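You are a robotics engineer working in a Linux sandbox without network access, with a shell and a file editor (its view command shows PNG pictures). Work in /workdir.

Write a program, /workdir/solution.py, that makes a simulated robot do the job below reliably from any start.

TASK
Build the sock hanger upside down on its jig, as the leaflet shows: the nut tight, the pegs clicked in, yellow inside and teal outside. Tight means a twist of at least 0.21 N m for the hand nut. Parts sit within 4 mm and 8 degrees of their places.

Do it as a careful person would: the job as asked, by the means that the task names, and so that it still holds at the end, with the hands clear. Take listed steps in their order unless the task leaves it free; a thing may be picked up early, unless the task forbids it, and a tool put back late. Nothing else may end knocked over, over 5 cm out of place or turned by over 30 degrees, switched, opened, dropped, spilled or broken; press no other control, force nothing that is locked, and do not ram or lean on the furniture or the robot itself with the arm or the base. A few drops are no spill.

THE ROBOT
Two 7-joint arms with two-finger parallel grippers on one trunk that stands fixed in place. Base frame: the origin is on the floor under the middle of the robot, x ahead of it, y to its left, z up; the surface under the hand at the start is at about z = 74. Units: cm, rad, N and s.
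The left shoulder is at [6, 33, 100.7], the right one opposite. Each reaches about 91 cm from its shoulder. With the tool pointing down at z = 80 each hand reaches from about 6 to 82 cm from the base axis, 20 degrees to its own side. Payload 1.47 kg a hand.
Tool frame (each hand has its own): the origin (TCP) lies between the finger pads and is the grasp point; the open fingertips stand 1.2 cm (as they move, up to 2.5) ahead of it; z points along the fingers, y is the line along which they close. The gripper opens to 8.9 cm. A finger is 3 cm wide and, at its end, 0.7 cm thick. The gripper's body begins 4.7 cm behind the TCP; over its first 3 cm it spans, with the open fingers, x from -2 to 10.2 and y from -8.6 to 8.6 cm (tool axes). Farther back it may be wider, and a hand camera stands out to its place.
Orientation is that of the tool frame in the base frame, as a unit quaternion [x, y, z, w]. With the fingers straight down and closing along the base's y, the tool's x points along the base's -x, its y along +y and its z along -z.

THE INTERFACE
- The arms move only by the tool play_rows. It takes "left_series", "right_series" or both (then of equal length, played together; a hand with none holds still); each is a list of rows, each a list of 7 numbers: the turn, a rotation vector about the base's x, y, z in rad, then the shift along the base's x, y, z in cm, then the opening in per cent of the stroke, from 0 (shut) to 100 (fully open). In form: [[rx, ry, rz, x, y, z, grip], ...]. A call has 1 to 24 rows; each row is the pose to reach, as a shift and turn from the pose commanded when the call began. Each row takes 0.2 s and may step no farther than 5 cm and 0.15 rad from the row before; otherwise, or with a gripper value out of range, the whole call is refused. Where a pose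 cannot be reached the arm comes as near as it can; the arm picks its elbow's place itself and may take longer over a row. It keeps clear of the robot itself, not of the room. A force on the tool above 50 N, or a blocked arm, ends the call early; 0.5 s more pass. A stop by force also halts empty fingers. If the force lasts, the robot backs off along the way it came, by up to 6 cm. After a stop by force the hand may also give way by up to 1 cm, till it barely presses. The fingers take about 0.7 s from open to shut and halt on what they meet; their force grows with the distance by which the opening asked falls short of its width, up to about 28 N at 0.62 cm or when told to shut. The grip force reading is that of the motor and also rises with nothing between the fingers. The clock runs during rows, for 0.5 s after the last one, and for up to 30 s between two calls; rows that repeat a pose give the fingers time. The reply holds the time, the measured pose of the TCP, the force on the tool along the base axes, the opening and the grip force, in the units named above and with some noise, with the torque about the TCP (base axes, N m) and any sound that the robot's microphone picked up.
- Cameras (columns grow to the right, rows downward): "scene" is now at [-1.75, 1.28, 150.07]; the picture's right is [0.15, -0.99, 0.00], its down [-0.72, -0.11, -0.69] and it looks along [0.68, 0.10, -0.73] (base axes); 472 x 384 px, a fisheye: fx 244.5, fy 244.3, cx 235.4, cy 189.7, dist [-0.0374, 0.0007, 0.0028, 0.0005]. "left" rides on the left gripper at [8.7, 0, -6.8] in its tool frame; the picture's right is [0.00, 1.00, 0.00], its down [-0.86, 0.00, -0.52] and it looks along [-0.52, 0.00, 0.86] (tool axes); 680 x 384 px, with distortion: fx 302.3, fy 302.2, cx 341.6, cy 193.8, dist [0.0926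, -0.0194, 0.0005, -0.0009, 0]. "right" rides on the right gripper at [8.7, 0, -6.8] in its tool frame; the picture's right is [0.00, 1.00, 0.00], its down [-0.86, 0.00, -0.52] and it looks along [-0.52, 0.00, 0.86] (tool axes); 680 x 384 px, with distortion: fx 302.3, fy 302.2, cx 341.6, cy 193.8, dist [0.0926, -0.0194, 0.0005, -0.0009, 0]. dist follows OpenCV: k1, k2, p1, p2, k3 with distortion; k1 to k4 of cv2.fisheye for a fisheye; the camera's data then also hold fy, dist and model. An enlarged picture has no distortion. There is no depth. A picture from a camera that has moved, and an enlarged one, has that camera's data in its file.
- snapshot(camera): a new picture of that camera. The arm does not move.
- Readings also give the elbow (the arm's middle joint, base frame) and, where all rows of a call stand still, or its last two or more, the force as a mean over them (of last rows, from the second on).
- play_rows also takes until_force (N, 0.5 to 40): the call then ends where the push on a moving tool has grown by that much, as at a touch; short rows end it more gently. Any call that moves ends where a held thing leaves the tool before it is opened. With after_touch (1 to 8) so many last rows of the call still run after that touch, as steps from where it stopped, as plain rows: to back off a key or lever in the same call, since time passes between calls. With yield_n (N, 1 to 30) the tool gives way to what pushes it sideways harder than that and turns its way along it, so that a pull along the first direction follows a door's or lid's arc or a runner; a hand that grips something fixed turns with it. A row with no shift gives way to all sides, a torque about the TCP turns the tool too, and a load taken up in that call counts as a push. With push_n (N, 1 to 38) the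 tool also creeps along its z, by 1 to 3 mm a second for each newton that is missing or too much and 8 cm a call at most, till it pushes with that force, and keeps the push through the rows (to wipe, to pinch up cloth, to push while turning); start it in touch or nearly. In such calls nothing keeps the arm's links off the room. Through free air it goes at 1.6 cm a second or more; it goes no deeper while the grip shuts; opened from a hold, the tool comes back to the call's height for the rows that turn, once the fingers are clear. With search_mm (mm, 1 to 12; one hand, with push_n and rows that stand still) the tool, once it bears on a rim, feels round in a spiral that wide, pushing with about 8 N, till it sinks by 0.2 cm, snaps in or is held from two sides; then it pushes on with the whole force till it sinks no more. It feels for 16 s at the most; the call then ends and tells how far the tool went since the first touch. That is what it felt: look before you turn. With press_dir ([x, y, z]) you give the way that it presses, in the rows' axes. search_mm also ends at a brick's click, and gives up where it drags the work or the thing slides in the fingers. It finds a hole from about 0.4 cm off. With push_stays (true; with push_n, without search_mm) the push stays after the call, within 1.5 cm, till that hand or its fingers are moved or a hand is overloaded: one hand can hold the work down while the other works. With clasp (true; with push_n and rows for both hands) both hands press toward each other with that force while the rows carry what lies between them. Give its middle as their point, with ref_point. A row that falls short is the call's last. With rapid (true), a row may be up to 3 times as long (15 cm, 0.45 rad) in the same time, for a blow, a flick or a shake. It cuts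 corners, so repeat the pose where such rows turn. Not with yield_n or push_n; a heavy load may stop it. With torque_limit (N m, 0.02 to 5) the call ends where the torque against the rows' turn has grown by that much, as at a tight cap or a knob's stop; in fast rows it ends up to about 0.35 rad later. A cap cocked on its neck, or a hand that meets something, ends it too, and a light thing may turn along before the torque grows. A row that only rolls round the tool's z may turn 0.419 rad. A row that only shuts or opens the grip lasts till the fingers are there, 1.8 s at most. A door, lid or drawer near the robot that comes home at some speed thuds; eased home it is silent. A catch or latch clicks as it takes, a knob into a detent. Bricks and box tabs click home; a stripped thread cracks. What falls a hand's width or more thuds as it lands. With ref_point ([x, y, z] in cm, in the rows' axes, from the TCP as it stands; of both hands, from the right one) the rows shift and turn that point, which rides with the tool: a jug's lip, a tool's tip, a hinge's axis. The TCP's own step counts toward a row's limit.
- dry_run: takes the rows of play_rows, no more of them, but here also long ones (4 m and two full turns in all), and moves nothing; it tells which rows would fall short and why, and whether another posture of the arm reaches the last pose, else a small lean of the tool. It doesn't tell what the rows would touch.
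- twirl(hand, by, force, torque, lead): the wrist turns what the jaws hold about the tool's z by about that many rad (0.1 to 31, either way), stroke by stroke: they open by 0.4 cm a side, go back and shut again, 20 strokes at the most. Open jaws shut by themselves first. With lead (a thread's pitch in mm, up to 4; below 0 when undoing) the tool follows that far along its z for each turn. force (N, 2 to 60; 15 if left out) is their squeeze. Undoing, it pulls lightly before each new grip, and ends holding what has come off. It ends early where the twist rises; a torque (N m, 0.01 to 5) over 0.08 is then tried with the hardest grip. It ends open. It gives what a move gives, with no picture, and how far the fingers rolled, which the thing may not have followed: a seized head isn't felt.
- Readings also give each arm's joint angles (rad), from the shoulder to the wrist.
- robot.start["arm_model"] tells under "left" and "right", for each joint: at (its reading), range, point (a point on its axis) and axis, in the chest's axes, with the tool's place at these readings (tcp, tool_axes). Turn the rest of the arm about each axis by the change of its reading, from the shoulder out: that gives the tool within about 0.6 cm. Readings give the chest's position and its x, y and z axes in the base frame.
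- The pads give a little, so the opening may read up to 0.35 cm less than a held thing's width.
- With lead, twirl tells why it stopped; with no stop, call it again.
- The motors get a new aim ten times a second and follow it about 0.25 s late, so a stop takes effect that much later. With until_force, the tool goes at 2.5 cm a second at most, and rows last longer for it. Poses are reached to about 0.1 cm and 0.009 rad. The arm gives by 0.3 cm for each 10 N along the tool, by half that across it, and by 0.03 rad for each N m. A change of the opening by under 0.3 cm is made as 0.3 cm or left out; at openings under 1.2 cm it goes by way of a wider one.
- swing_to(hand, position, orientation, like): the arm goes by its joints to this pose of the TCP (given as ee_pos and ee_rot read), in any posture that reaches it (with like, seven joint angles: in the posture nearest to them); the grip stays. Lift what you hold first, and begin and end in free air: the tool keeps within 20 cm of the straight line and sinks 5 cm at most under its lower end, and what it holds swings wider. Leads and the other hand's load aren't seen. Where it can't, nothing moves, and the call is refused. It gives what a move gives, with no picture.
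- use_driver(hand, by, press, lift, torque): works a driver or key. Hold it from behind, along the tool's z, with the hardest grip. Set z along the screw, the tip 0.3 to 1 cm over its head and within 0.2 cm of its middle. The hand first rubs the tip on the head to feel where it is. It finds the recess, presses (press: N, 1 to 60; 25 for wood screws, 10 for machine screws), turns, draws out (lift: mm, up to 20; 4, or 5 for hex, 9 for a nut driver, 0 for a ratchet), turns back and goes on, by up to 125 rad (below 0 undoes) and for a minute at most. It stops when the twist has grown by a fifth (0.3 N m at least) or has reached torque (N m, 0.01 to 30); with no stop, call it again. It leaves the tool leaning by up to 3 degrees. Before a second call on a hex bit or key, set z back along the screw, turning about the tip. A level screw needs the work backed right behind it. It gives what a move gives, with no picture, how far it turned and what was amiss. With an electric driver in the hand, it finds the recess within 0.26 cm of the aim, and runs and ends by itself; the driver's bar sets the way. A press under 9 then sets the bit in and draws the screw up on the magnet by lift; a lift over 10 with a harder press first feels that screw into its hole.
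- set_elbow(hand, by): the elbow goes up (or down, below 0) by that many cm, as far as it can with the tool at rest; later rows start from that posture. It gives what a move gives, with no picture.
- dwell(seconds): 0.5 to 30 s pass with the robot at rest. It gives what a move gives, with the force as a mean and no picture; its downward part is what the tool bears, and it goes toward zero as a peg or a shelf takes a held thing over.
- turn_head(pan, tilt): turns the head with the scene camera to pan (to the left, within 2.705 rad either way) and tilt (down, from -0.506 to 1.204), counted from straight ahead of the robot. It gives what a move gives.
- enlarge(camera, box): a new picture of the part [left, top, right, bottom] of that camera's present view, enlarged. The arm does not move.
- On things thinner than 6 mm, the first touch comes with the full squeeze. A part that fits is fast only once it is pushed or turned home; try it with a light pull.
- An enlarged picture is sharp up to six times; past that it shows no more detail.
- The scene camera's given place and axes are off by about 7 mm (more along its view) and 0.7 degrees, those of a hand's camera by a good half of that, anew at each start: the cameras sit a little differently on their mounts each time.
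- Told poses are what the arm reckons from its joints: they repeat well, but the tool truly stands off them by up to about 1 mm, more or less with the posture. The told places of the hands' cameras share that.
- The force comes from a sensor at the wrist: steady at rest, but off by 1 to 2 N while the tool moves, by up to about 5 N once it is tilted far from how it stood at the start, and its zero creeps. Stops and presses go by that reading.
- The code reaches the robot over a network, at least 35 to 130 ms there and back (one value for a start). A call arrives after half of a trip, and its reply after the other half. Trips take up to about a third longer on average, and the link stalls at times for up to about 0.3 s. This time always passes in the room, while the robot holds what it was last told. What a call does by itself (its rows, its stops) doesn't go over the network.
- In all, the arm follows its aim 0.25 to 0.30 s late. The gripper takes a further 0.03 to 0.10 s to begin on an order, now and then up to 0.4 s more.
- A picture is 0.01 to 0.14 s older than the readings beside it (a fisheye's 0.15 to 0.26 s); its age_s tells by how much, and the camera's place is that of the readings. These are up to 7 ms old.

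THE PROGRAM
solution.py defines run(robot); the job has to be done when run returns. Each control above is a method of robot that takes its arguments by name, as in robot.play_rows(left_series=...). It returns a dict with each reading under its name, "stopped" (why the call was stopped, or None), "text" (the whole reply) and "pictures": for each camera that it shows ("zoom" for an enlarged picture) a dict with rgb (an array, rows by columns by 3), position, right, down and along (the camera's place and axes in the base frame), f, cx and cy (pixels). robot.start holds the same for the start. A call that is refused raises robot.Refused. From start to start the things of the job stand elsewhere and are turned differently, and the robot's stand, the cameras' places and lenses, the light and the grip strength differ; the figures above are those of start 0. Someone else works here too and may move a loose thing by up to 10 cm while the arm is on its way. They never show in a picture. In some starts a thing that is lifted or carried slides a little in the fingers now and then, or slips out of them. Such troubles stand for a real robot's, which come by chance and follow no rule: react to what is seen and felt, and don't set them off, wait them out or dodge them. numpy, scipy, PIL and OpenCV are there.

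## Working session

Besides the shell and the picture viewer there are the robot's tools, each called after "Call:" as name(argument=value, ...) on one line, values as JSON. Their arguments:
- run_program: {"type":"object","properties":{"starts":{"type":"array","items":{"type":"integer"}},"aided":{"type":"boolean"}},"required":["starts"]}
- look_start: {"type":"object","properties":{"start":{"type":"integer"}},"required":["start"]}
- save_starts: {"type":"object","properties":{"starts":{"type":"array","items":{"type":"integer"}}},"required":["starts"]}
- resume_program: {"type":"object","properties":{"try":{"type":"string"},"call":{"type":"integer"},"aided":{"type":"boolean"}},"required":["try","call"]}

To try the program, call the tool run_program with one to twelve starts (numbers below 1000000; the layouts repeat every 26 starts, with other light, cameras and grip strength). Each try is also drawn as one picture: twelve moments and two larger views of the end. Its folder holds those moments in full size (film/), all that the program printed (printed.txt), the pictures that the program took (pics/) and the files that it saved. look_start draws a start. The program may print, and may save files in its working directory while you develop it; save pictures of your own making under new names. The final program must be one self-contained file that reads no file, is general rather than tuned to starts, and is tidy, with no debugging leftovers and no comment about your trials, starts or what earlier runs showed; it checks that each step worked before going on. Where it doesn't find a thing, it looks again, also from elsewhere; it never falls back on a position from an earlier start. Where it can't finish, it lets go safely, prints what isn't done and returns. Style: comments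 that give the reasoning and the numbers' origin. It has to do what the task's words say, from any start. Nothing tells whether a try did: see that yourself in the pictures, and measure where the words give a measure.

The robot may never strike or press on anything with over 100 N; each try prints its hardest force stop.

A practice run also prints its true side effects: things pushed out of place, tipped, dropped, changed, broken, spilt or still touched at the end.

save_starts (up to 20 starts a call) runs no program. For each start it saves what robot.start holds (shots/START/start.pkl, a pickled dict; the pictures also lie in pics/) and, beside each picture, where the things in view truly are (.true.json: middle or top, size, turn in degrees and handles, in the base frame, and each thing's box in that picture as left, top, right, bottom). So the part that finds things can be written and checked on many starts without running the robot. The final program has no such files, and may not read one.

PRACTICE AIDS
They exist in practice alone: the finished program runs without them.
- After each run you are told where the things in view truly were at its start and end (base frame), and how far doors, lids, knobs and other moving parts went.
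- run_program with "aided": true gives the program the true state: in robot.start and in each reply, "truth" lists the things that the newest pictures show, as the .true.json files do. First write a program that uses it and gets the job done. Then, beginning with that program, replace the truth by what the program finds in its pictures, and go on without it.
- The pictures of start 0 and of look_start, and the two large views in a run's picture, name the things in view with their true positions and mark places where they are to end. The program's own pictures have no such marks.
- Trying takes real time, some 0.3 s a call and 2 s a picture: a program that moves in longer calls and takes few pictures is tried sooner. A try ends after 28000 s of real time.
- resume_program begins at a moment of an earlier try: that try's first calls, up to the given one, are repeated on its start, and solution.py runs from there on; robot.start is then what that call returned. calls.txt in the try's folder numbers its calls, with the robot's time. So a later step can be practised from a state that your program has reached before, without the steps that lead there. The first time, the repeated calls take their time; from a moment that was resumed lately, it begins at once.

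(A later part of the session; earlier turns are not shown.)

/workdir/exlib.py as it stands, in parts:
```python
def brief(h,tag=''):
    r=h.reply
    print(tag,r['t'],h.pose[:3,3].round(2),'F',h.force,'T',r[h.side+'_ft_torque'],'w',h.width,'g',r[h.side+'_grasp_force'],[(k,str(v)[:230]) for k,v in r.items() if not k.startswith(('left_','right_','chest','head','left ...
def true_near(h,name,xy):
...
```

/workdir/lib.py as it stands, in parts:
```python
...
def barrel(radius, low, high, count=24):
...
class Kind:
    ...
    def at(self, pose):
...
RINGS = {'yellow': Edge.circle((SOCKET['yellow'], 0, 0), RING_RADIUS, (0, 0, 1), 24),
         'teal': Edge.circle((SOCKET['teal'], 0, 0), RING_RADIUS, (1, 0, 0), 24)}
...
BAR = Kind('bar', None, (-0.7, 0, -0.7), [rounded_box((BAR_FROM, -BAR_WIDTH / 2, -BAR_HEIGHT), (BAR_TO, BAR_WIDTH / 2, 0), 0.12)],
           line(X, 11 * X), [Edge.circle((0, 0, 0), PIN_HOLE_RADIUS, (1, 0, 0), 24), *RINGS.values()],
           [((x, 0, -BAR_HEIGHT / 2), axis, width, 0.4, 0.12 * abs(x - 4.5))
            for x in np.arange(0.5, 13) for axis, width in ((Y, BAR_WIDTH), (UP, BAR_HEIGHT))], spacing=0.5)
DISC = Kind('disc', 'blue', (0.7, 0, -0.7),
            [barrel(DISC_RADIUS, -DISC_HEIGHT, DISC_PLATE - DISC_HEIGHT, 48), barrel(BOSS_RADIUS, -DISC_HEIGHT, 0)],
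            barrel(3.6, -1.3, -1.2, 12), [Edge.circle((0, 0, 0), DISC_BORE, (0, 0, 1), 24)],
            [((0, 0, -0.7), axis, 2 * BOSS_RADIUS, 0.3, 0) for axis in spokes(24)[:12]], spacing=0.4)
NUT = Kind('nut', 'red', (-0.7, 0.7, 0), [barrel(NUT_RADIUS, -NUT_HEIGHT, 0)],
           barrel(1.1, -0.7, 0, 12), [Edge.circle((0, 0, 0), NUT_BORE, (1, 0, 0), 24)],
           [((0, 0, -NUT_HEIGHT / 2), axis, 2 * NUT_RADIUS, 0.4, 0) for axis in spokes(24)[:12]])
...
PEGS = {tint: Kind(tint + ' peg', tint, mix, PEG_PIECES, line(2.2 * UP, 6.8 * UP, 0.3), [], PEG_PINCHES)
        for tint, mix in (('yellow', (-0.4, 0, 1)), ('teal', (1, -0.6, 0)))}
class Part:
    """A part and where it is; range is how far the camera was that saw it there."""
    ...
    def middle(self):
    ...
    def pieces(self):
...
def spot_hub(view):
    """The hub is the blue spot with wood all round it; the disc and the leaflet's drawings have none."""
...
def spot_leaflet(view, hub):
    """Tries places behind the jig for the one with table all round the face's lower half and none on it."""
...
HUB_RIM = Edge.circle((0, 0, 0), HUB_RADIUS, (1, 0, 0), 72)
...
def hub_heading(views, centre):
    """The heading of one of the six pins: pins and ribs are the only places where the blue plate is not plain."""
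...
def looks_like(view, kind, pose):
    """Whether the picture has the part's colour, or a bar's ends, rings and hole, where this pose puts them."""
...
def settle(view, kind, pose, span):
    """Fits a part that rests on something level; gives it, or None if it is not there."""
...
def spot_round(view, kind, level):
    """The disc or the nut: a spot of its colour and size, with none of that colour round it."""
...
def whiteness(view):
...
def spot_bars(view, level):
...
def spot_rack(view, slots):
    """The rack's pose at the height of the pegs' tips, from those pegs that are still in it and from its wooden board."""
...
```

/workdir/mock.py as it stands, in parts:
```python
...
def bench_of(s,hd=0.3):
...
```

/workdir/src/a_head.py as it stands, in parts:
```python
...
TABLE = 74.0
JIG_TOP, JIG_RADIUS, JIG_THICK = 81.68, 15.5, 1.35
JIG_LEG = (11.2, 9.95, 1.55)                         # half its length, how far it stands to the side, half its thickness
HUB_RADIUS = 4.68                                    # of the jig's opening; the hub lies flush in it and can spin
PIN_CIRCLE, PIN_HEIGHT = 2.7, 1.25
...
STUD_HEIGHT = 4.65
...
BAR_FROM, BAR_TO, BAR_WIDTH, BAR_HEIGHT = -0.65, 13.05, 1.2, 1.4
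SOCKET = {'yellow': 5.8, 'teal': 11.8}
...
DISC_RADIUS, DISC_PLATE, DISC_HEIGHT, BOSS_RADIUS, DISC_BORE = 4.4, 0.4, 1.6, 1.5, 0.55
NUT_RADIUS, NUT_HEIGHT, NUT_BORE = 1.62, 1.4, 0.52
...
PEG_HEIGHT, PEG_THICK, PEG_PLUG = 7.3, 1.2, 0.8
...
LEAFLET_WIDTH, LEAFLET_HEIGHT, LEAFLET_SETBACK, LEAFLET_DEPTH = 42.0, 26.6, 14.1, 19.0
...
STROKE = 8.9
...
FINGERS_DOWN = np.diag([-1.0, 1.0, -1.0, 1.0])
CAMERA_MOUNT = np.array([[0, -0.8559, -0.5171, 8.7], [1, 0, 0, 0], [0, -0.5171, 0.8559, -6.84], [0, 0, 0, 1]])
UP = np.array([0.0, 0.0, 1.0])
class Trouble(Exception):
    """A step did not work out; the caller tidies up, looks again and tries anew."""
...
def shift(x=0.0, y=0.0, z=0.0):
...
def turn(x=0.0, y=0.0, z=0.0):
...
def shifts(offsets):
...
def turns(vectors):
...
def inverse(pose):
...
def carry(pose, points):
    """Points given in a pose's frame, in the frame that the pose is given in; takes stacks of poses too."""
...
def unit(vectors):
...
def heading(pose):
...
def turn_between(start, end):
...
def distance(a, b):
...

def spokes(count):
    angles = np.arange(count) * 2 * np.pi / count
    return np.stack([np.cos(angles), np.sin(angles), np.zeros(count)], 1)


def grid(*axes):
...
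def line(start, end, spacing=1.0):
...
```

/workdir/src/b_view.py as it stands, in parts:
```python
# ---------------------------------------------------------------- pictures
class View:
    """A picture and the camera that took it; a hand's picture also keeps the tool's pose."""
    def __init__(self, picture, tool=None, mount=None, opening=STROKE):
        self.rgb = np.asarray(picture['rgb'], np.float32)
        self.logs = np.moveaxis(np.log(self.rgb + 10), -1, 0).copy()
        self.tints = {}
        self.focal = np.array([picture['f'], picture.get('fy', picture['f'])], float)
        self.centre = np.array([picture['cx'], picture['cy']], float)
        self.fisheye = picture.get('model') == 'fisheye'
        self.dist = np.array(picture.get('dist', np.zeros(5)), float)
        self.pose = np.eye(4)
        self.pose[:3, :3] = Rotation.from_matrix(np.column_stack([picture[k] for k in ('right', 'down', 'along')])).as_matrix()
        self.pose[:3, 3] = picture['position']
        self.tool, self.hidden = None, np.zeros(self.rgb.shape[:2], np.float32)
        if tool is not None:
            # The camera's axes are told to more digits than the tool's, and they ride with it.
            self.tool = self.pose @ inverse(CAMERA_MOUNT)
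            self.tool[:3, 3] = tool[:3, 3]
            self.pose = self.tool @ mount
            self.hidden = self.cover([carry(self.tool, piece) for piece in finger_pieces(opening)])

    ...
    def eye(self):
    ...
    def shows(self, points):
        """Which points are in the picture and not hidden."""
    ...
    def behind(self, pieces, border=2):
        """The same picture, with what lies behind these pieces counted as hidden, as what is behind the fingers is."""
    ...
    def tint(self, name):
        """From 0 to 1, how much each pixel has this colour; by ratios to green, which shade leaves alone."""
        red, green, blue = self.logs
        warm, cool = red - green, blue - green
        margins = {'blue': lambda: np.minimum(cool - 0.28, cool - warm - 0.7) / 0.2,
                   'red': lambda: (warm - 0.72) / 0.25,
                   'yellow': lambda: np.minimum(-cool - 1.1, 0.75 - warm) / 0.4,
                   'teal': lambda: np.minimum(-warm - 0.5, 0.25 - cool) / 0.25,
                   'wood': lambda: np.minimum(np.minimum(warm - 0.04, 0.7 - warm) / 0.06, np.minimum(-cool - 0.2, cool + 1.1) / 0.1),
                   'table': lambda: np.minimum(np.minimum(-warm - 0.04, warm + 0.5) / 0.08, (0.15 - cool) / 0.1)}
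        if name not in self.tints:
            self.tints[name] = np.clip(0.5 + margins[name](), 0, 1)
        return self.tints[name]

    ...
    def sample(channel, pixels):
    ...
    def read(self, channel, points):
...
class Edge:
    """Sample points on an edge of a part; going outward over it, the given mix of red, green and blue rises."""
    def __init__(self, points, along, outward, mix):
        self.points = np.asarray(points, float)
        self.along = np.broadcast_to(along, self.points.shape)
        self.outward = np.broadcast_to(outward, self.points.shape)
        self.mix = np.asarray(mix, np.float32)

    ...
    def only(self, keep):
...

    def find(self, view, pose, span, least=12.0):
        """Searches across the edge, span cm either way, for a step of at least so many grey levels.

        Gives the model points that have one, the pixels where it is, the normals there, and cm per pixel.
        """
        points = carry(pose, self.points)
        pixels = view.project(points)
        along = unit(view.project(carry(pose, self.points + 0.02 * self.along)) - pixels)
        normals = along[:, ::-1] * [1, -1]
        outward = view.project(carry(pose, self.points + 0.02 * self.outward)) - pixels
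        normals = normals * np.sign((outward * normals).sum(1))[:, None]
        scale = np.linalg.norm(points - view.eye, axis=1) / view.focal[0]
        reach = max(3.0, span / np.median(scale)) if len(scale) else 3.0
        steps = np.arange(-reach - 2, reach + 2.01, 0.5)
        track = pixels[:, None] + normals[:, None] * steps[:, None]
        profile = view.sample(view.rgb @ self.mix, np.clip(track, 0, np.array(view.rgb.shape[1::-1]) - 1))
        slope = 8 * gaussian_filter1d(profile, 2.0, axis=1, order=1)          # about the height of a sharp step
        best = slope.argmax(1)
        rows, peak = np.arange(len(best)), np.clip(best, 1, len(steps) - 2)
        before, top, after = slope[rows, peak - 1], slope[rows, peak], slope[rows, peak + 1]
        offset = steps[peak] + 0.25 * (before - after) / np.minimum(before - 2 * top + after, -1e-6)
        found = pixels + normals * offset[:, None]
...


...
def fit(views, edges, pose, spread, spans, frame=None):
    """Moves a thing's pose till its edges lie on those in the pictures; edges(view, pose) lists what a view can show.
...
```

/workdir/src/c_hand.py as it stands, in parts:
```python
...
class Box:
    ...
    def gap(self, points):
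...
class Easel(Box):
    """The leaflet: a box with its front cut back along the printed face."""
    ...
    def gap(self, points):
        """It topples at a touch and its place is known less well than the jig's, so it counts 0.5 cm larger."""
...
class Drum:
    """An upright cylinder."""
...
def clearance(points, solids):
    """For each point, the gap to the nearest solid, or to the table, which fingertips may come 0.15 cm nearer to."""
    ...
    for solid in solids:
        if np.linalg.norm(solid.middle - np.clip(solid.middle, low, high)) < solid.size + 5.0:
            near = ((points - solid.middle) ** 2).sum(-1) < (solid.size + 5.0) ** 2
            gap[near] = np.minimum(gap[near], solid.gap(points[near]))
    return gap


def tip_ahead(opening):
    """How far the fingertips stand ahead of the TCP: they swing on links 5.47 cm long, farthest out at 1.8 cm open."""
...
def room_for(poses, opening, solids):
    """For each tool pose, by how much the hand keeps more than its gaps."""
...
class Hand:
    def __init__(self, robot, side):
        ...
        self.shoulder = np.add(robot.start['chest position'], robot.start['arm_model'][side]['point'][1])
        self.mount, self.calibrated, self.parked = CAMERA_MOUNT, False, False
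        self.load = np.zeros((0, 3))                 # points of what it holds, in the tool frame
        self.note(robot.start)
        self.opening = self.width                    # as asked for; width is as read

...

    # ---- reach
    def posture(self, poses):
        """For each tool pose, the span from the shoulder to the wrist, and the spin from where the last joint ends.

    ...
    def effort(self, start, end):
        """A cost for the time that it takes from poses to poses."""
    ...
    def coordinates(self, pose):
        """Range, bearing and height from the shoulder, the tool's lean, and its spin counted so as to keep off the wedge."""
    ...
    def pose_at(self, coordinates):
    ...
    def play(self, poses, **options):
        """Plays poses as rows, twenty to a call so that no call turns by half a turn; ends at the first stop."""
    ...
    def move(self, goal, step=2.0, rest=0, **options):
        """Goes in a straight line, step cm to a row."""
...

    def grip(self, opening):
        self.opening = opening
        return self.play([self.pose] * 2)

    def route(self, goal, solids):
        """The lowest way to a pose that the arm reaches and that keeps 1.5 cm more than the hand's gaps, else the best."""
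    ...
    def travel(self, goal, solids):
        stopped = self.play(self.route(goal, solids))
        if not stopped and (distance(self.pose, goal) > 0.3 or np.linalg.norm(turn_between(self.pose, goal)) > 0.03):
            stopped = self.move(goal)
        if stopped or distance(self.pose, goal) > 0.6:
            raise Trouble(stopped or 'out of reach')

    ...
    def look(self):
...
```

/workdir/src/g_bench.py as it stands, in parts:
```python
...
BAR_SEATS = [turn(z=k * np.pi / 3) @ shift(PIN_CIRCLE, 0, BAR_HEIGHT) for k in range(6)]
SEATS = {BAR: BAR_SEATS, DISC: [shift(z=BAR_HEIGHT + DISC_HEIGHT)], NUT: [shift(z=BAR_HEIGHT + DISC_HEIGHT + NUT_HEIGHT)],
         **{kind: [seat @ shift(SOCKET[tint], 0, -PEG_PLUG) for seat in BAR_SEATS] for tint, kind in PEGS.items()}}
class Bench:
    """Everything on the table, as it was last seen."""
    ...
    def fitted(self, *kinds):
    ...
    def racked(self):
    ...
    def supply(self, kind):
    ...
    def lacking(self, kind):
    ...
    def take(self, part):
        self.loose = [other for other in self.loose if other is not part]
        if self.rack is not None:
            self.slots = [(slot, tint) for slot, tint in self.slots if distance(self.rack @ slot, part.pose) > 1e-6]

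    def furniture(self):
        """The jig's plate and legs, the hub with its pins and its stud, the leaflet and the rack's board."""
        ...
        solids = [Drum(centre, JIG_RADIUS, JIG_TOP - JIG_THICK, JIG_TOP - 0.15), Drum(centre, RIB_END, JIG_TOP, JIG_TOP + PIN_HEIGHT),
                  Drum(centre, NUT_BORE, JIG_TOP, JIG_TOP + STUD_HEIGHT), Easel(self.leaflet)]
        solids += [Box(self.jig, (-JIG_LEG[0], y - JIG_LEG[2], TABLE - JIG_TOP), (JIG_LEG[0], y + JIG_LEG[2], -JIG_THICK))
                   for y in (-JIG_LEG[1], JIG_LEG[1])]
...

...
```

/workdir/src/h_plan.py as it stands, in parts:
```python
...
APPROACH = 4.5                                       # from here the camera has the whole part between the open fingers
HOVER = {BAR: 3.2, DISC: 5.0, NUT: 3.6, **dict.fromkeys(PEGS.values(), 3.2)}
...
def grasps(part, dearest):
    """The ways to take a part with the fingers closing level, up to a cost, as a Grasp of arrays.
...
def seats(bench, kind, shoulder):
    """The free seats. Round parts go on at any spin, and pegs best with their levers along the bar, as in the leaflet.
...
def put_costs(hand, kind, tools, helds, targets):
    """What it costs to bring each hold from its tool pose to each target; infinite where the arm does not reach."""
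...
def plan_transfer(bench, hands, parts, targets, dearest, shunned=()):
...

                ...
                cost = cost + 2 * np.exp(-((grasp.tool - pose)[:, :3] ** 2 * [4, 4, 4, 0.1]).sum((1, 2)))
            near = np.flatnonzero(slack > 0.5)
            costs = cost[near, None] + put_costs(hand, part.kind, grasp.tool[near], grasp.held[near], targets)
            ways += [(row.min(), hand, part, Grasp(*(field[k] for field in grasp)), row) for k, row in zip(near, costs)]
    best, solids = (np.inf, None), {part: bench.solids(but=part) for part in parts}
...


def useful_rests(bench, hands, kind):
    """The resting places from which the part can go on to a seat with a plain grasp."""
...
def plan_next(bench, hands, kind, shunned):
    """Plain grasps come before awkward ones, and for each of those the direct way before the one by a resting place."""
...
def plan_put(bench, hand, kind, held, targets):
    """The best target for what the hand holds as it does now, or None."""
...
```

```bash
cd /workdir && cat >> src/g_bench.py <<'EOF'

    # ---- what hides what
    def hanger_pieces(self, *kinds):
        return [piece for part in self.fitted(*kinds) for piece in part.pieces()]

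    def table_view(self, view):
        """The picture without what the jig, the hanger and the leaflet hide of the table."""
        half = LEAFLET_WIDTH / 2 + 0.7
        leaflet = np.vstack([grid([-0.7, LEAFLET_DEPTH], [-half, half], [0]), grid([LEAFLET_SETBACK - 0.7, LEAFLET_DEPTH], [-half, half], [LEAFLET_HEIGHT])])
        legs = [carry(leg.pose, grid(*zip(-leg.half, leg.half))) for leg in self.legs()]
        return view.behind([carry(self.jig, barrel(JIG_RADIUS, -JIG_THICK, 0, 48)), carry(self.leaflet, leaflet), *legs, *self.hanger_pieces()])

    def plate_view(self, view):
        """The picture without what the hub and the hanger hide of the jig's plate."""
        return view.behind([carry(self.hub, barrel(HUB_RADIUS + 0.2, 0, PIN_HEIGHT)), carry(self.hub, barrel(0.7, 0, STUD_HEIGHT)), *self.hanger_pieces()])

    # ---- keeping track
    def scan(self, view):
        """Checks the known loose parts that this picture should show, forgets those that have gone, and adds new ones."""
        table = self.table_view(view)
        self.scan_rack(table)
        levels = {TABLE: table.behind([piece for part in self.racked() for piece in part.pieces()]), JIG_TOP: self.plate_view(view)}
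        for part in list(self.loose):
            seen = levels[JIG_TOP if part.middle[2] > JIG_TOP else TABLE]
            if seen.shows(carry(part.pose, part.kind.face)).mean() > 0.5 and np.linalg.norm(part.middle - view.eye) < max(part.range, 40):
                self.loose.remove(part)
                again = settle(seen, part.kind, part.pose, 0.7)
                self.loose += [again] if again else []
        for kind in (BAR, DISC, NUT):
            for level, seen in levels.items() if self.lacking(kind) else ():
                seen = seen.behind([piece for part in self.supply(kind) for piece in part.pieces()])
                for part in spot_bars(seen, level) if kind is BAR else spot_round(seen, kind, level):
                    self.add(part)

    def add(self, part):
        """Takes up a new sighting if a part can lie there; where there are too many, the oldest sighting is stale."""
        away = np.linalg.norm((part.middle - self.jig[:3, 3])[:2])
        if away > (JIG_RADIUS if part.middle[2] > JIG_TOP else 62) or clearance(part.middle[None], self.furniture())[0] < 0.2:
            return
        self.loose = [other for other in self.loose if np.linalg.norm(other.middle - part.middle) > 1.5] + [part]
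        if len(self.supply(part.kind)) > self.lacking(part.kind):
            self.loose.remove(next(other for other in self.loose if other.kind is part.kind))

    def scan_rack(self, view):
        """Follows the rack by the pegs that are in it, and looks for it anew if they are not where they were."""
        if not self.slots:
            return
        if self.rack is not None:
            plain = [(slot, PEGS[tint]) for slot, tint in self.slots if view.shows(carry(self.rack @ slot, PEGS[tint].face)).mean() > 0.7
                     and np.linalg.norm((self.rack @ slot)[:3, 3] - view.eye) < 45]
            if not plain or self.fit_rack(view, plain):
                return
        rack = spot_rack(view, self.slots)
        if rack is not None:
            self.rack = rack
            self.fit_rack(view, [(slot, PEGS[tint]) for slot, tint in self.slots])

    def fit_rack(self, view, pegs):
        def edges(view, pose):
            return [kind.outline(view, pose @ slot).moved(slot) for slot, kind in pegs]

        rack, _ = fit([view], edges, self.rack, [0.5, 0.5, 0, 0, 0, 0.04], (0.6, 0.25, 0.12))
        there = np.mean([looks_like(view, kind, rack @ slot) for slot, kind in pegs]) > 0.7
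        self.rack = rack if there else self.rack
        return there

    def follow_hub(self, view):
        """Measures the hub anew, by its rim and by the bars on it: it spins at a touch, and has a millimetre of play."""
        bars = [BAR_SEATS[k] for k in self.filled[BAR]]
        rim_view, bar_view = view.behind(self.hanger_pieces()), view.behind(self.hanger_pieces(DISC, NUT, *PEGS.values()))
        if bars:
            angles = np.linspace(-0.5, 0.5, 101)
            poses = self.hub @ turns(angles[:, None] * UP)
            white = [view.read(whiteness(view), carry(poses, np.vstack([carry(seat, line((2.5, y, z), (11, y, z), 0.5)) for seat in bars])))
                     for y, z in ((0, 0), (-1.6, -0.7), (1.6, -0.7))]
            ridge = np.clip(white[0] - np.maximum(white[1], white[2]), 0, 0.4) * (np.minimum(white[1], white[2]) > 0)
            self.hub = poses[gaussian_filter1d(ridge.mean(1) - 0.02 * abs(angles), 1.5).argmax()]

        def edges(view, pose):
            found = [BAR.outline(view, pose @ seat).moved(seat) for seat in bars]
            found = [edge.only(bar_view.shows(carry(pose, edge.points)) & (np.linalg.norm(edge.points[:, :2], axis=1) > 5)) for edge in found]
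            return found + [HUB_RIM.only(rim_view.shows(carry(pose, HUB_RIM.points)))]

        start = self.jig @ turn(z=heading(self.hub))
        self.hub, _ = fit([view], edges, start, [0.1, 0.1, 0, 0, 0, 0.05 if bars else 0], (0.5, 0.2, 0.12))
EOF
python3 - <<'EOF'
p='src/g_bench.py'; s=open(p).read()
old=s[s.index("        solids += [Box(self.jig"):s.index("        if self.rack is not None:\n            solids.append")]
s=s.replace(old,"")
s=s.replace("Easel(self.leaflet)]","Easel(self.leaflet), *self.legs()]")
s=s.replace("""    def furniture(self):""","""    def legs(self):
        return [Box(self.jig, (-JIG_LEG[0], y - JIG_LEG[2], TABLE - JIG_TOP), (JIG_LEG[0], y + JIG_LEG[2], -JIG_THICK))
                for y in (-JIG_LEG[1], JIG_LEG[1])]

    def furniture(self):""")
open(p,'w').write(s)
p='src/b_view.py'; s=open(p).read()
s=s.replace("""    def find(self, view, pose, span""","""    def moved(self, pose):
        return Edge(carry(pose, self.points), self.along @ pose[:3, :3].T, self.outward @ pose[:3, :3].T, self.mix)

    def find(self, view, pose, span""")
s=s.replace("""        profile = view.sample(view.rgb @ self.mix, np.clip(track, 0, np.array(view.rgb.shape[1::-1]) - 1))
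""","""        profile = view.sample(view.mixed(self.mix), np.clip(track, 0, np.array(view.rgb.shape[1::-1]) - 1))
""")
s=s.replace("self.mix = np.asarray(mix, np.float32)","self.mix = tuple(mix)")
s=s.replace("self.tints = {}","self.channels = {}")
s=s.replace("""        if name not in self.tints:
            self.tints[name] = np.clip(0.5 + margins[name](), 0, 1)
        return self.tints[name]""","""        if name not in self.channels:
            self.channels[name] = np.clip(0.5 + margins[name](), 0, 1)
        return self.channels[name]

    def mixed(self, mix):
        if mix not in self.channels:
            self.channels[mix] = self.rgb @ np.float32(mix)
        return self.channels[mix]""")
open(p,'w').write(s)
p='src/c_hand.py'; s=open(p).read()
s=s.replace("""        stopped = self.play(self.route(goal, solids))
        if not stopped and (distance(self.pose, goal) > 0.3 or np.linalg.norm(turn_between(self.pose, goal)) > 0.03):
            stopped = self.move(goal)
""","""        \"\"\"The repeated last row lets the arm come to rest before a picture is taken.\"\"\"
        stopped = self.play(self.route(goal, solids) + [goal])
        if not stopped and not near(self.pose, goal, 0.3, 0.03):
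            stopped = self.move(goal, rest=1)
""")
s=s.replace("""    def grip(self, opening):
        self.opening = opening
        return self.play([self.pose] * 2)
""","""    def feel(self, goal, force, step=0.5):
        \"\"\"Goes slowly, and stops where it meets something.\"\"\"
        return self.move(goal, step, until_force=force)

    def grip(self, opening):
        self.opening = opening
        return self.play([self.pose] * 2)

    def holds(self, width):
        \"\"\"The pads give, so the opening may read 0.35 cm under a held thing's width.\"\"\"
        return self.opening == 0 and width - 0.45 < self.width < width + 0.35
""")
s=s.replace("            near = ((points - solid.middle) ** 2).sum(-1) < (solid.size + 5.0) ** 2\n            gap[near] = np.minimum(gap[near], solid.gap(points[near]))","            close = ((points - solid.middle) ** 2).sum(-1) < (solid.size + 5.0) ** 2\n            gap[close] = np.minimum(gap[close], solid.gap(points[close]))")
s=s.replace("return self.play([self.pose] * 2)","return self.play([self.pose] * 2)")
open(p,'w').write(s)
p='src/a_head.py'; s=open(p).read()
s=s.replace("""def spokes(count):""","""def near(a, b, shift_within, turn_within):
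    return distance(a, b) < shift_within and np.linalg.norm(turn_between(a, b)) < turn_within


def spokes(count):""")
open(p,'w').write(s)
p='src/h_plan.py'; s=open(p).read()
s=s.replace("""            near = np.flatnonzero(slack > 0.5)
            costs = cost[near, None] + put_costs(hand, part.kind, grasp.tool[near], grasp.held[near], targets)
""","""            reached = np.flatnonzero(slack > 0.5)
            costs = cost[reached, None] + put_costs(hand, part.kind, grasp.tool[reached], grasp.held[reached], targets)
""").replace("zip(near, costs)","zip(reached, costs)")
s+='''

def vantage(bench, hands, points, far):
    """A hand and a tool pose from which its camera sees most of the points past the jig and the leaflet, from this far."""
    tilt, bearing, roll = grid([0.1, 0.35, 0.6, 0.85], np.arange(12) * np.pi / 6, np.arange(12) * np.pi / 6).T
    # The fingers hide the lower third of the picture, so the camera aims 0.15 rad under the points.
    cameras = (shift(*points.mean(0)) @ turns(bearing[:, None] * UP) @ turns(tilt[:, None] * Y) @ turns(roll[:, None] * UP)
               @ shift(z=far) @ turn(x=np.pi - 0.15))
    sights = np.linspace(points + UP, cameras[:, None, :3, 3], 25)[1:]
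    hidden = (clearance(sights, bench.furniture()).min(0) < 0.2).mean(1)
    ways = []
    for hand in hands:
        tools = cameras @ inverse(hand.mount)
        costs = 5 * hidden + tilt + (1 + tools[:, 2, 2]) * 3 + 2 * hand.effort(hand.pose, tools) + 0.3 * hand.parked
        ways += [(cost, hand, tool) for cost, tool, slack in zip(costs, tools, hand.slack(tools)) if slack > 2 and tool[2, 2] < -0.65]
    solids = bench.solids()
    for _, hand, tool in sorted(ways, key=lambda way: way[0]):
        if room_for(tool[None], STROKE, solids)[0] > 2.5:
            return hand, tool
    return None, None
'''
open(p,'w').write(s)
EOF
cat > src/i_job.py <<'EOF'


# ---------------------------------------------------------------- the job
TIGHT = 0.29                                         # N m; 0.21 is asked for, and the reading scatters by about 0.02
THREAD_PITCH = 0.2
# Where to look for parts, from the jig's middle: on both sides, behind it, before it, and farther out.
LOOKOUTS = [(3, 28), (3, -28), (20, 0), (-17, 0), (21, 27), (21, -27), (-10, 44), (-10, -44), (12, 48), (12, -48), (36, 34), (36, -34)]


class Job:
    def __init__(self, robot):
        self.robot = robot
        self.hands = [Hand(robot, 'right'), Hand(robot, 'left')]
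        self.bench = None
        self.shunned = []                            # tool poses at which a grasp has failed

    def other(self, hand):
        return next(other for other in self.hands if other is not hand)

    # ---- getting about
    def park(self, hand):
        """Takes a hand out to its own side, above everything, clear of the other hand and of the head's view."""
        if not hand.parked:
            spin = np.clip(hand.coordinates(hand.pose)[5], 1.2, 5.0)
            hand.travel(hand.pose_at([33, hand.sign * 1.0, 105, 0, 0, spin]), self.bench.solids() if self.bench else [])
            hand.parked = True

    def go(self, hand, pose):
        self.park(self.other(hand))
        hand.parked = False
        hand.travel(pose, self.bench.solids())

    def look_at(self, points, far=34):
        hand, pose = vantage(self.bench, self.hands, points, far)
        if hand is None:
            return None
        hand.opening = 3.0
        self.go(hand, pose)
        view = hand.look()
        self.bench.scan(view)
        return view

    def look_round(self, point):
        return self.look_at(np.r_[point[:2], TABLE] + np.vstack([radius * spokes(8) for radius in (3, 7, 11)]))

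    def search(self, found, first=()):
        """Looks at one stretch of the table after another till found() holds."""
        lookouts = [self.bench.jig[:2, 3] + offset for offset in LOOKOUTS]
        for point in [*first, *lookouts, self.bench.jig[:2, 3]]:
            if found():
                break
            self.look_round(point)
        return bool(found())

    # ---- the first look
    def survey(self):
        for hand in self.hands:
            self.park(hand)
        self.bench = bench = Bench(*self.spot_jig())
        views = []
        for hand in self.hands:
            views += self.calibrate(hand)
            views += [self.look_round(bench.jig[:2, 3] + [3, 28 * hand.sign])]
        leaflet, shares = fit([view.behind([carry(bench.jig, barrel(JIG_RADIUS + 0.5, -JIG_THICK, 0, 48))]) for view in views if view],
                              leaflet_edges, bench.leaflet, [1.0, 1.0, 0, 0, 0, 0.04], (2.0, 0.8, 0.3))
        print('leaflet', (inverse(bench.leaflet) @ leaflet)[:2, 3].round(2), leaflet[:2, 3].round(1), round(np.degrees(heading(leaflet)), 1), shares.round(2))  # DEBUG
        if shares.max() > 0.5:
            bench.leaflet = leaflet
        if not self.search(lambda: bench.rack is not None):
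            raise Trouble('the rack of pegs is nowhere to be seen')

    def spot_jig(self):
        """The hub and the leaflet as the head's camera sees them, with the head turned elsewhere if need be."""
        for aim in (None, (0.0, 0.8), (0.45, 0.8), (-0.45, 0.8), (0.0, 1.05), (0.0, 0.6)):
            if aim:
                self.robot.turn_head(pan=aim[0], tilt=aim[1])
            view = View(self.robot.snapshot(camera='scene')['pictures']['scene'])
            centre = spot_hub(view)
            leaflet = None if centre is None else spot_leaflet(view, centre)
            if leaflet is not None:
                return centre, leaflet
        raise Trouble('the jig and the leaflet are nowhere to be seen')

    def calibrate(self, hand):
        """Looks at the hub from three sides, which tells how the camera sits on this hand and where the hub's pins are."""
        bench, views = self.bench, []
        reach, bearing, z = hand.coordinates(bench.jig)[:3]
        spins = np.array([1.05, 3.1, 5.2]) - 0.4 * hand.sign
        hand.opening = STROKE
        for spin in spins if hand.coordinates(hand.pose)[5] < spins[1] else spins[::-1]:
            poses = [hand.pose_at([reach, bearing, z, lean * np.sin(bearing), -lean * np.cos(bearing), spin]) @ shift(z=-back)
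                     for lean in (0, 0.15, 0.3, 0.45, 0.6) for back in (11, 15)]
            free = [pose for pose in poses if hand.slack(pose) > 1 and room_for(pose[None], STROKE, bench.solids())[0] > 3]
            if free:
                self.go(hand, free[0])
                views.append(hand.look())
        if len(views) < 2:
            raise Trouble(f'the {hand.side} hand cannot get a view of the hub')
        hand.mount, centre = calibrate(views, bench.jig[:3, 3])
        bench.leaflet = shift(*centre - bench.jig[:3, 3]) @ bench.leaflet        # the head's camera errs alike for both
        bench.jig = shift(*centre)
        bench.hub = bench.jig @ turn(z=hub_heading(views, centre))
        print('calibrated', hand.side, centre.round(2), round(np.degrees(heading(bench.hub)), 1), (inverse(CAMERA_MOUNT) @ hand.mount)[:3, 3].round(2), len(views))  # DEBUG
        return views

    # ---- taking a part
    def pick(self, kind):
        """Takes a part of this kind; gives the hand, how it holds the part, and where that is to go."""
        bench, looked, last = self.bench, None, []
        for _ in range(10):
            if not self.search(lambda: bench.supply(kind), last):
                raise Trouble(f'no {kind.name} is to be seen')
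            plan = plan_next(bench, self.hands, kind, self.shunned)
            if plan is None:
                raise Trouble(f'no {kind.name} can be reached')
            hand, part, grasp = plan[:3]
            ready = grasp.tool @ shift(z=-APPROACH)
            if hand is looked and near(hand.pose, ready, 1.6, 0.2) and not hand.parked:
                break
            # The part may have been moved since it was seen, so the last look is from just above it.
            hand.opening = grasp.opening
            self.go(hand, ready)
            bench.scan(hand.look())
            looked, last = hand, [part.middle]
        else:
            raise Trouble(f'the {kind.name} does not stay where it was seen')
        print('pick', kind.name, hand.side, part.middle.round(2), round(np.degrees(heading(part.pose)), 1), 'lean %.2f open %.1f cost %.1f' % (np.arccos(-grasp.tool[2, 2].clip(-1, 1)), grasp.opening, grasp.cost), 'seat', plan.target.seat, 't', hand.reply['t'])  # DEBUG
        self.shunned.append(grasp.tool)
        if abs(hand.opening - grasp.opening) > 0.05 or not near(hand.pose, ready, 0.25, 0.03):
            hand.opening = grasp.opening
            hand.move(ready, step=1.0)
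        if hand.feel(grasp.tool, 6):
            hand.move(ready)
            bench.take(part) if part in bench.loose else None
            raise Trouble(f'the fingers met something on their way to the {kind.name}')
        hand.grip(0)
        if not hand.holds(grasp.width):
            print('width', hand.width)  # DEBUG
            hand.grip(grasp.opening)
            hand.move(ready)
            bench.take(part) if part in bench.loose else None
            raise Trouble(f'the fingers did not close on the {kind.name}')
        self.shunned.pop()
        bench.take(part)
        hand.take_up(kind, grasp.held, grasp.width)
        for pose in plan.way_out:
            if hand.move(pose, step=0.6, until_force=8):
                raise Trouble(f'the {kind.name} is caught')
        return hand, plan.target

    # ---- putting it on
    def put(self, hand, target):
        """Brings what the hand holds over its place, aims by the camera, and sets it there."""
        bench, kind = self.bench, hand.kind
        for attempt in range(8):
            if not near(hand.pose, shift(z=HOVER[kind]) @ target.pose @ inverse(hand.held), 2.5, 0.25):
                self.go(hand, shift(z=HOVER[kind] + 3) @ target.pose @ inverse(hand.held))
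            hand.move(shift(z=HOVER[kind]) @ target.pose @ inverse(hand.held), step=1.5, rest=1)
            if not hand.holds(hand.span):
                raise Trouble(f'the {kind.name} slipped out of the fingers')
            view, hub = hand.look(), bench.hub
            self.measure_hold(hand, view)
            view = view.behind(kind.at(view.tool @ hand.held))
            if target.seat is not None:
                bench.follow_hub(view)
                target = target._replace(pose=bench.hub @ inverse(hub) @ target.pose)
            if plan_put(bench, hand, kind, hand.held, [target]) is None:
                target = plan_put(bench, hand, kind, hand.held, seats(bench, kind, hand.shoulder) + useful_rests(bench, self.hands, kind))
                if target is None:
                    raise Trouble(f'the {kind.name} has turned in the fingers')
                continue
            place = self.aim_at_socket(view, kind, target) if kind in PEGS.values() else target.pose
            goal = place @ inverse(hand.held)
            print(' aim', (shift(z=HOVER[kind]) @ goal - hand.pose)[:3, 3].round(2), turn_between(hand.pose, goal).round(3), 'hub', bench.hub[:2, 3].round(2), round(np.degrees(heading(bench.hub)), 1))  # DEBUG
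            if not near(hand.pose, shift(z=HOVER[kind]) @ goal, 1.0, 0.1):
                continue
            if self.set_down(hand, goal, target, attempt):
                return target
            hand.move(shift(z=HOVER[kind]) @ goal, step=0.6)
        raise Trouble(f'the {kind.name} does not go on')

    def measure_hold(self, hand, view):
        """How the part lies in the fingers: the pads fix it sideways, but it may slide and turn between them."""
        kind, pads = hand.kind, view.tool @ shift(z=tip_ahead(hand.width) - 0.6)
        spread = [0.3, 0.03, 0.1, 0.015, 0.05, 0.015]
        pose, shares = fit([view], kind.edges, view.tool @ hand.held, spread, (0.6, 0.25, 0.1), pads)
        change = inverse(pads) @ pose @ inverse(view.tool @ hand.held) @ pads
        print(' hold', change[:3, 3].round(2), turn_between(np.eye(4), change).round(3), shares.round(2), looks_like(view, kind, pose), hand.width)  # DEBUG
        if shares[0] > 0.4:
            hand.take_up(kind, inverse(view.tool) @ pose, hand.span)

    def aim_at_socket(self, view, kind, target):
        """The peg's place by the socket's own ring and its bar's edges; a bar has a degree of play between the ribs."""
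        bar, ring = self.bench.hub @ BAR_SEATS[target.seat], RINGS[kind.tint]
        view = view.behind(self.bench.hanger_pieces(DISC, NUT, *PEGS.values()))

        def edges(view, pose):
            outline = BAR.outline(view, pose)
            return [ring, outline.only(abs(outline.points[:, 0] - SOCKET[kind.tint]) < 3)]

        pose, shares = fit([view], edges, bar, [0.2, 0.3, 0, 0, 0, 0.01], (0.4, 0.2, 0.1), bar @ shift(SOCKET[kind.tint]))
        print(' socket', (inverse(target.pose) @ pose @ inverse(bar) @ target.pose)[:3, 3].round(2), shares.round(2))  # DEBUG
        return pose @ inverse(bar) @ target.pose if shares.max() > 0.4 else target.pose

    def set_down(self, hand, goal, target, attempt):
        """Lowers the held part till the tool is at the goal; tells whether it got there."""
        kind, seated = hand.kind, target.seat is not None
        # How far over its place the part can first touch: a bar the pin's top, the disc and the nut the stud's, a peg the bar.
        free = {BAR: PIN_HEIGHT, DISC: STUD_HEIGHT - BAR_HEIGHT, NUT: STUD_HEIGHT - BAR_HEIGHT - DISC_HEIGHT}.get(kind, PEG_PLUG) * seated
        hand.move(shift(z=free + 0.5) @ goal, step=1.0)
        hand.feel(shift(z=-0.15) @ goal, 3, step=0.25)

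        def above():
            return hand.pose[2, 3] - goal[2, 3]

        print(' down %.2f' % above(), hand.force, hand.reply.get('heard'))  # DEBUG
        if seated and kind in PEGS.values():
            heard = hand.reply.get('heard')
            for force in (24, 38):
                if not heard and (force < 30 or above() < PEG_PLUG - 0.2):
                    hand.play([hand.pose] * 2, push_n=force, search_mm=3, press_dir=[0, 0, -1])
                    heard = hand.reply.get('heard')
                    print(' search %.2f' % above(), heard, hand.force, hand.reply.get(f'the {hand.side} tool went since the first touch'), (hand.reply['stopped'] or '')[28:90])  # DEBUG
            return heard == 'snap'
        if seated and kind is NUT:
            return above() < free - 0.2              # it sinks 0.4 cm over the stud's tip before the thread takes it
        if seated and above() > 0.25:
            hand.play([hand.pose] * 2, push_n=6, search_mm=4, press_dir=[0, 0, -1])
            print(' search %.2f' % above(), hand.reply.get(f'the {hand.side} tool went since the first touch'), (hand.reply['stopped'] or '')[28:90])  # DEBUG
        return above() < 0.25 and hand.holds(hand.span)

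    def release(self, hand):
        hand.grip(hand.span + 1.2)
        hand.take_up(None)
        hand.move(shift(z=6) @ hand.pose, step=1.5, rest=1)

    def transfer(self, kind):
        """Takes one part to its seat, or to a resting place, and checks that it is there."""
        bench = self.bench
        hand, target = self.pick(kind)
        target = self.put(hand, target)
        if kind is NUT and target.seat is not None:
            self.screw_on(hand)
        self.release(hand)
        view = hand.look()
        if target.seat is None:
            bench.loose.append(Part(kind, target.pose))
            bench.scan(view)
            return
        bench.filled[kind].add(target.seat)
        bench.follow_hub(view)
        pose = bench.hub @ SEATS[kind][target.seat]
        print(' after', looks_like(view, kind, pose), bench.hub[:2, 3].round(2), round(np.degrees(heading(bench.hub)), 1))  # DEBUG

    # ---- the nut
    def steady(self, hand):
        """The hub would spin with the nut, so this hand holds the end of a bar, leaning out of the turning hand's way."""
        bench, centre = self.bench, self.bench.jig[:3, 3]
        turning = [Drum(centre, 12, JIG_TOP + 10.3, JIG_TOP + 45), Drum(centre, 7.5, JIG_TOP + 3.3, JIG_TOP + 10.3)]
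        ways = []
        for bar in bench.fitted(BAR):
            grasp = grasps(bar, 2.6)
            slack = np.minimum(hand.slack(grasp.tool), hand.slack(grasp.tool @ shift(z=-APPROACH)))
            side = unit(bar.middle - centre) @ unit(hand.shoulder - self.other(hand).shoulder)
            ways += [(grasp.cost[k] - 2 * side, bar, grasp.tool[k]) for k in np.flatnonzero((slack > 2) & (abs(grasp.opening - 2.9) < 0.01))]
        for _, bar, tool in sorted(ways, key=lambda way: way[0]):
            path = tool @ shifts(np.linspace(-APPROACH, 0, 3)[:, None] * UP)
            if room_for(path, 2.9, bench.solids(but=bar)).min() > 0 and room_for(path, 2.9, turning).min() > 0.5:
                hand.opening, hand.parked = 2.9, False
                hand.travel(path[0], bench.solids() + turning)
                blocked = hand.feel(tool, 5)
                if not blocked:
                    hand.grip(0)
                if blocked or not hand.holds(BAR_WIDTH):
                    hand.grip(2.9)
                    hand.move(path[0])
                    raise Trouble('the hanger could not be held')
                return path[0], turning
        raise Trouble('no bar can be held')

    def screw_on(self, hand):
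        """Runs the nut down stroke by stroke, following the thread, and tightens it by the wrist's torque reading."""
        other = self.other(hand)
        back, turning = self.steady(other)
        axis = shift(*(hand.pose @ hand.held)[:2, 3], hand.pose[2, 3])
        first, last, turned = 5.3, 1.0, 0.0          # the spins between which the last joint turns freely

        def roll(to, step, lead, **options):
            """Turns the tool to a spin, going down by lead for each turn; gives how far it turned."""
            start = hand.posture(hand.pose)[1]
            level = axis @ turn(z=heading(hand.pose @ FINGERS_DOWN)) @ FINGERS_DOWN
            angles = np.linspace(0, start - to, int(np.ceil(abs(start - to) / step)) + 1)[1:]
            hand.play([shift(z=-lead * angle / (2 * np.pi)) @ level @ turn(z=angle) for angle in angles] + [], **options)
            angle = start - hand.posture(hand.pose)[1]
            axis[2, 3] -= lead * angle / (2 * np.pi)
            return angle

        def regrip():
            hand.grip(2 * NUT_RADIUS + 1.0)
            roll(first, 0.39, 0)
            hand.grip(0)

        for _ in range(18):
            # The nut needs about 41 rad. A stop takes effect 0.3 s late, so the last turns are slow.
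            turned += roll(last, 0.39 if turned < 27 else 0.13, THREAD_PITCH, torque_limit=0.08)
            print(' stroke %.1f z %.2f' % (turned, hand.pose[2, 3]), hand.force, hand.reply[hand.side + '_ft_torque'], hand.width, round(hand.joints[6], 2), (hand.reply['stopped'] or '')[28:70])  # DEBUG
            if hand.reply['stopped']:
                break
            regrip()
        twist = 0.0
        for _ in range(30):
            if hand.posture(hand.pose)[1] < last - 0.1:
                regrip()
            hand.play([hand.pose @ turn(z=0.05)] * 3)
            twist = hand.reply[hand.side + '_ft_torque'][2]
            print(' twist', twist, round(hand.posture(hand.pose)[1], 3), hand.reply.get('heard'))  # DEBUG
            if twist >= TIGHT:
                break
        hand.grip(2 * NUT_RADIUS + 1.2)
        other.grip(2.9)
        other.move(back)
        other.travel(other.pose_at([33, other.sign * 1.0, 105, 0, 0, 3]), self.bench.solids() + turning)
        other.parked = True

    # ---- the whole
    def build(self):
        self.survey()
        troubles = 0
        for kind in SEATS:
            while self.bench.lacking(kind):
                try:
                    self.transfer(kind)
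                except Trouble as trouble:
                    print('Trouble:', trouble)
                    troubles += 1
                    if troubles > 3 or any(hand.kind and hand.holds(hand.span) for hand in self.hands):
                        raise
                    for hand in self.hands:
                        hand.take_up(None)
        for hand in self.hands:
            self.park(hand)


def run(robot):
    Job(robot).build()
EOF
python3 - <<'EOF'
p='src/c_hand.py'; s=open(p).read()
s=s.replace("""        self.mount, self.calibrated, self.parked = CAMERA_MOUNT, False, False
        self.load = np.zeros((0, 3))                 # points of what it holds, in the tool frame
""","""        self.mount, self.parked = CAMERA_MOUNT, False
        self.take_up(None)
""")
s=s.replace("""    # ---- reach
""","""    def take_up(self, kind, held=None, span=0.0):
        \"\"\"Notes what the fingers hold: its kind, its pose in the tool frame and its width between them.\"\"\"
        self.kind, self.held, self.span = kind, held, span
        self.load = carry(held, kind.skin) if kind else np.zeros((0, 3))

    # ---- reach
""")
open(p,'w').write(s)
EOF
./build.sh rec.py; cat > t3.py <<'EOF'
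from mock import *
for s in range(26):
    hands,B=bench_of(s,0.3+s); o=[]
    for off in LOOKOUTS+[(0,0)]:
        t=time.time(); pts=np.r_[B.jig[:2,3]+off,TABLE]+np.vstack([r*spokes(8) for r in (3,7,11)])
        h,tool=vantage(B,hands,pts,34)
        o.append('--' if h is None else h.side[0]+'%.1f'%np.arccos(-tool[2,2]))
    for hand in hands:
        reach, bearing, z = hand.coordinates(B.jig)[:3]
        for spin in np.array([1.05, 3.1, 5.2]) - 0.4 * hand.sign:
            poses = [hand.pose_at([reach, bearing, z, lean * np.sin(bearing), -lean * np.cos(bearing), spin]) @ shift(z=-back) for lean in (0, 0.15, 0.3, 0.45, 0.6) for back in (11, 15)]
            free = [k for k,pose in enumerate(poses) if hand.slack(pose) > 1 and room_for(pose[None], STROKE, B.solids())[0] > 3]
            o.append(str(free[:1]))
    print(s,*o,'%.2f'%(time.time()-t))
EOF
python3 t3.py
```

```text
0 l0.3 r0.3 l0.3 l0.2 l0.0 r0.0 l0.3 r0.3 l0.0 r0.0 l0.3 r0.3 l0.3 [0] [0] [0] [0] [0] [0] 0.18
1 l0.3 r0.3 l0.4 l0.2 l0.0 r0.0 l0.3 r0.2 l0.3 r0.3 l0.2 r0.3 l0.3 [0] [0] [0] [0] [0] [0] 0.18
2 l0.0 r0.3 l0.4 l0.2 l0.5 r0.4 l0.3 r0.3 l0.2 r0.2 l0.5 r0.5 l0.0 [0] [0] [0] [0] [0] [0] 0.19
3 l0.3 r0.3 r0.3 l0.2 l0.3 r0.3 l0.3 r0.3 l0.3 r0.3 l0.2 r0.4 r0.3 [0] [0] [0] [0] [0] [0] 0.19
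4 l0.3 r0.3 l0.3 l0.2 l0.0 r0.0 l0.3 r0.4 l0.3 r0.3 l0.3 r0.2 l0.3 [0] [0] [0] [0] [0] [0] 0.19
5 l0.3 r0.3 l0.4 l0.2 l0.2 r0.2 l0.3 r0.3 l0.0 r0.0 l0.5 r0.5 l0.0 [0] [0] [0] [0] [0] [0] 0.18
6 l0.3 r0.3 r0.4 l0.2 l0.2 r0.0 l0.3 r0.2 l0.3 r0.2 l0.4 r0.3 l0.0 [0] [0] [0] [0] [0] [0] 0.19
7 l0.0 r0.0 r0.4 l0.2 l0.2 r0.2 l0.3 r0.2 l0.2 r0.2 l0.5 r0.5 r0.2 [0] [0] [0] [0] [0] [0] 0.19
8 l0.0 r0.0 l0.5 l0.2 l0.3 r0.3 l0.3 r0.2 l0.2 r0.2 l0.5 r0.7 l0.2 [0] [0] [0] [0] [0] [0] 0.18
9 l0.3 r0.3 l0.0 l0.2 l0.4 r0.4 l0.3 r0.3 l0.4 r0.3 l0.5 r0.5 l0.3 [0] [0] [0] [6] [6] [6] 0.17
10 l0.3 r0.3 l0.3 l0.2 l0.0 r0.4 l0.3 r0.3 l0.3 r0.3 l0.2 r0.4 l0.3 [0] [0] [0] [0] [0] [0] 0.20
11 l0.3 r0.3 l0.4 l0.2 l0.2 r0.0 l0.3 r0.3 l0.0 r0.0 l0.3 r0.3 l0.3 [0] [0] [0] [0] [0] [0] 0.18
12 l0.3 r0.3 l0.4 r0.2 l0.2 r0.2 l0.3 r0.3 l0.3 r0.3 l0.2 r0.4 r0.3 [0] [0] [0] [0] [0] [0] 0.21
13 l0.0 r0.0 r0.4 r0.2 l0.2 r0.2 l0.3 r0.3 l0.0 r0.2 l0.5 r0.5 l0.0 [0] [0] [0] [0] [0] [0] 0.18
14 l0.3 r0.0 r0.4 l0.2 l0.2 r0.3 l0.3 r0.3 l0.0 r0.2 l0.5 r0.5 l0.2 [2] [2] [2] [0] [0] [0] 0.18
15 l0.3 r0.3 l0.4 l0.2 l0.0 r0.2 l0.3 r0.3 l0.3 r0.0 l0.2 r0.4 l0.2 [0] [0] [0] [0] [0] [0] 0.18
16 l0.3 r0.3 l0.4 l0.2 l0.0 r0.0 l0.3 r0.2 l0.3 r0.2 l0.4 r0.3 l0.0 [0] [0] [0] [0] [0] [0] 0.18
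17 l0.3 r0.3 l0.4 r0.2 l0.0 r0.0 l0.3 r0.3 l0.0 r0.0 l0.3 r0.3 l0.3 [0] [0] [0] [0] [0] [0] 0.17
18 l0.0 r0.3 l0.4 l0.2 l0.2 r0.4 l0.2 r0.3 l0.2 r0.2 l0.5 r0.5 l0.2 [0] [0] [0] [0] [0] [0] 0.17
19 l0.3 r0.3 r0.4 l0.2 l0.2 r0.2 l0.3 r0.2 l0.0 r0.2 l0.5 r0.7 r0.2 [0] [0] [0] [0] [0] [0] 0.16
20 l0.3 r0.3 r0.5 l0.2 l0.2 r0.2 l0.3 r0.3 l0.2 r0.0 l0.5 r0.5 r0.2 [0] [0] [0] [0] [0] [0] 0.17
21 l0.0 r0.0 r0.4 l0.2 l0.2 r0.3 l0.3 r0.3 l0.2 r0.2 l0.5 r0.7 l0.2 [2] [2] [2] [0] [0] [0] 0.19
22 l0.3 r0.3 r0.2 l0.2 l0.0 r0.2 l0.3 r0.3 l0.3 r0.0 l0.2 r0.2 l0.0 [0] [0] [0] [0] [0] [0] 0.17
23 l0.3 r0.3 r0.4 l0.2 l0.0 r0.0 l0.3 r0.3 l0.0 r0.3 l0.2 r0.2 r0.3 [0] [0] [0] [0] [0] [0] 0.18
24 l0.0 r0.3 l0.3 l0.2 l0.2 r0.2 l0.3 r0.3 l0.0 r0.0 l0.5 r0.5 l0.0 [0] [0] [0] [0] [0] [0] 0.18
25 l0.3 r0.3 l0.3 l0.2 l0.0 r0.0 l0.3 r0.3 l0.2 r0.3 l0.4 r0.2 l0.3 [0] [0] [0] [0] [0] [0] 0.19
```

```bash
cd /workdir && df -h . | tail -1
```

```text
/dev/vda        252G  1.8G   80G   3% /
```

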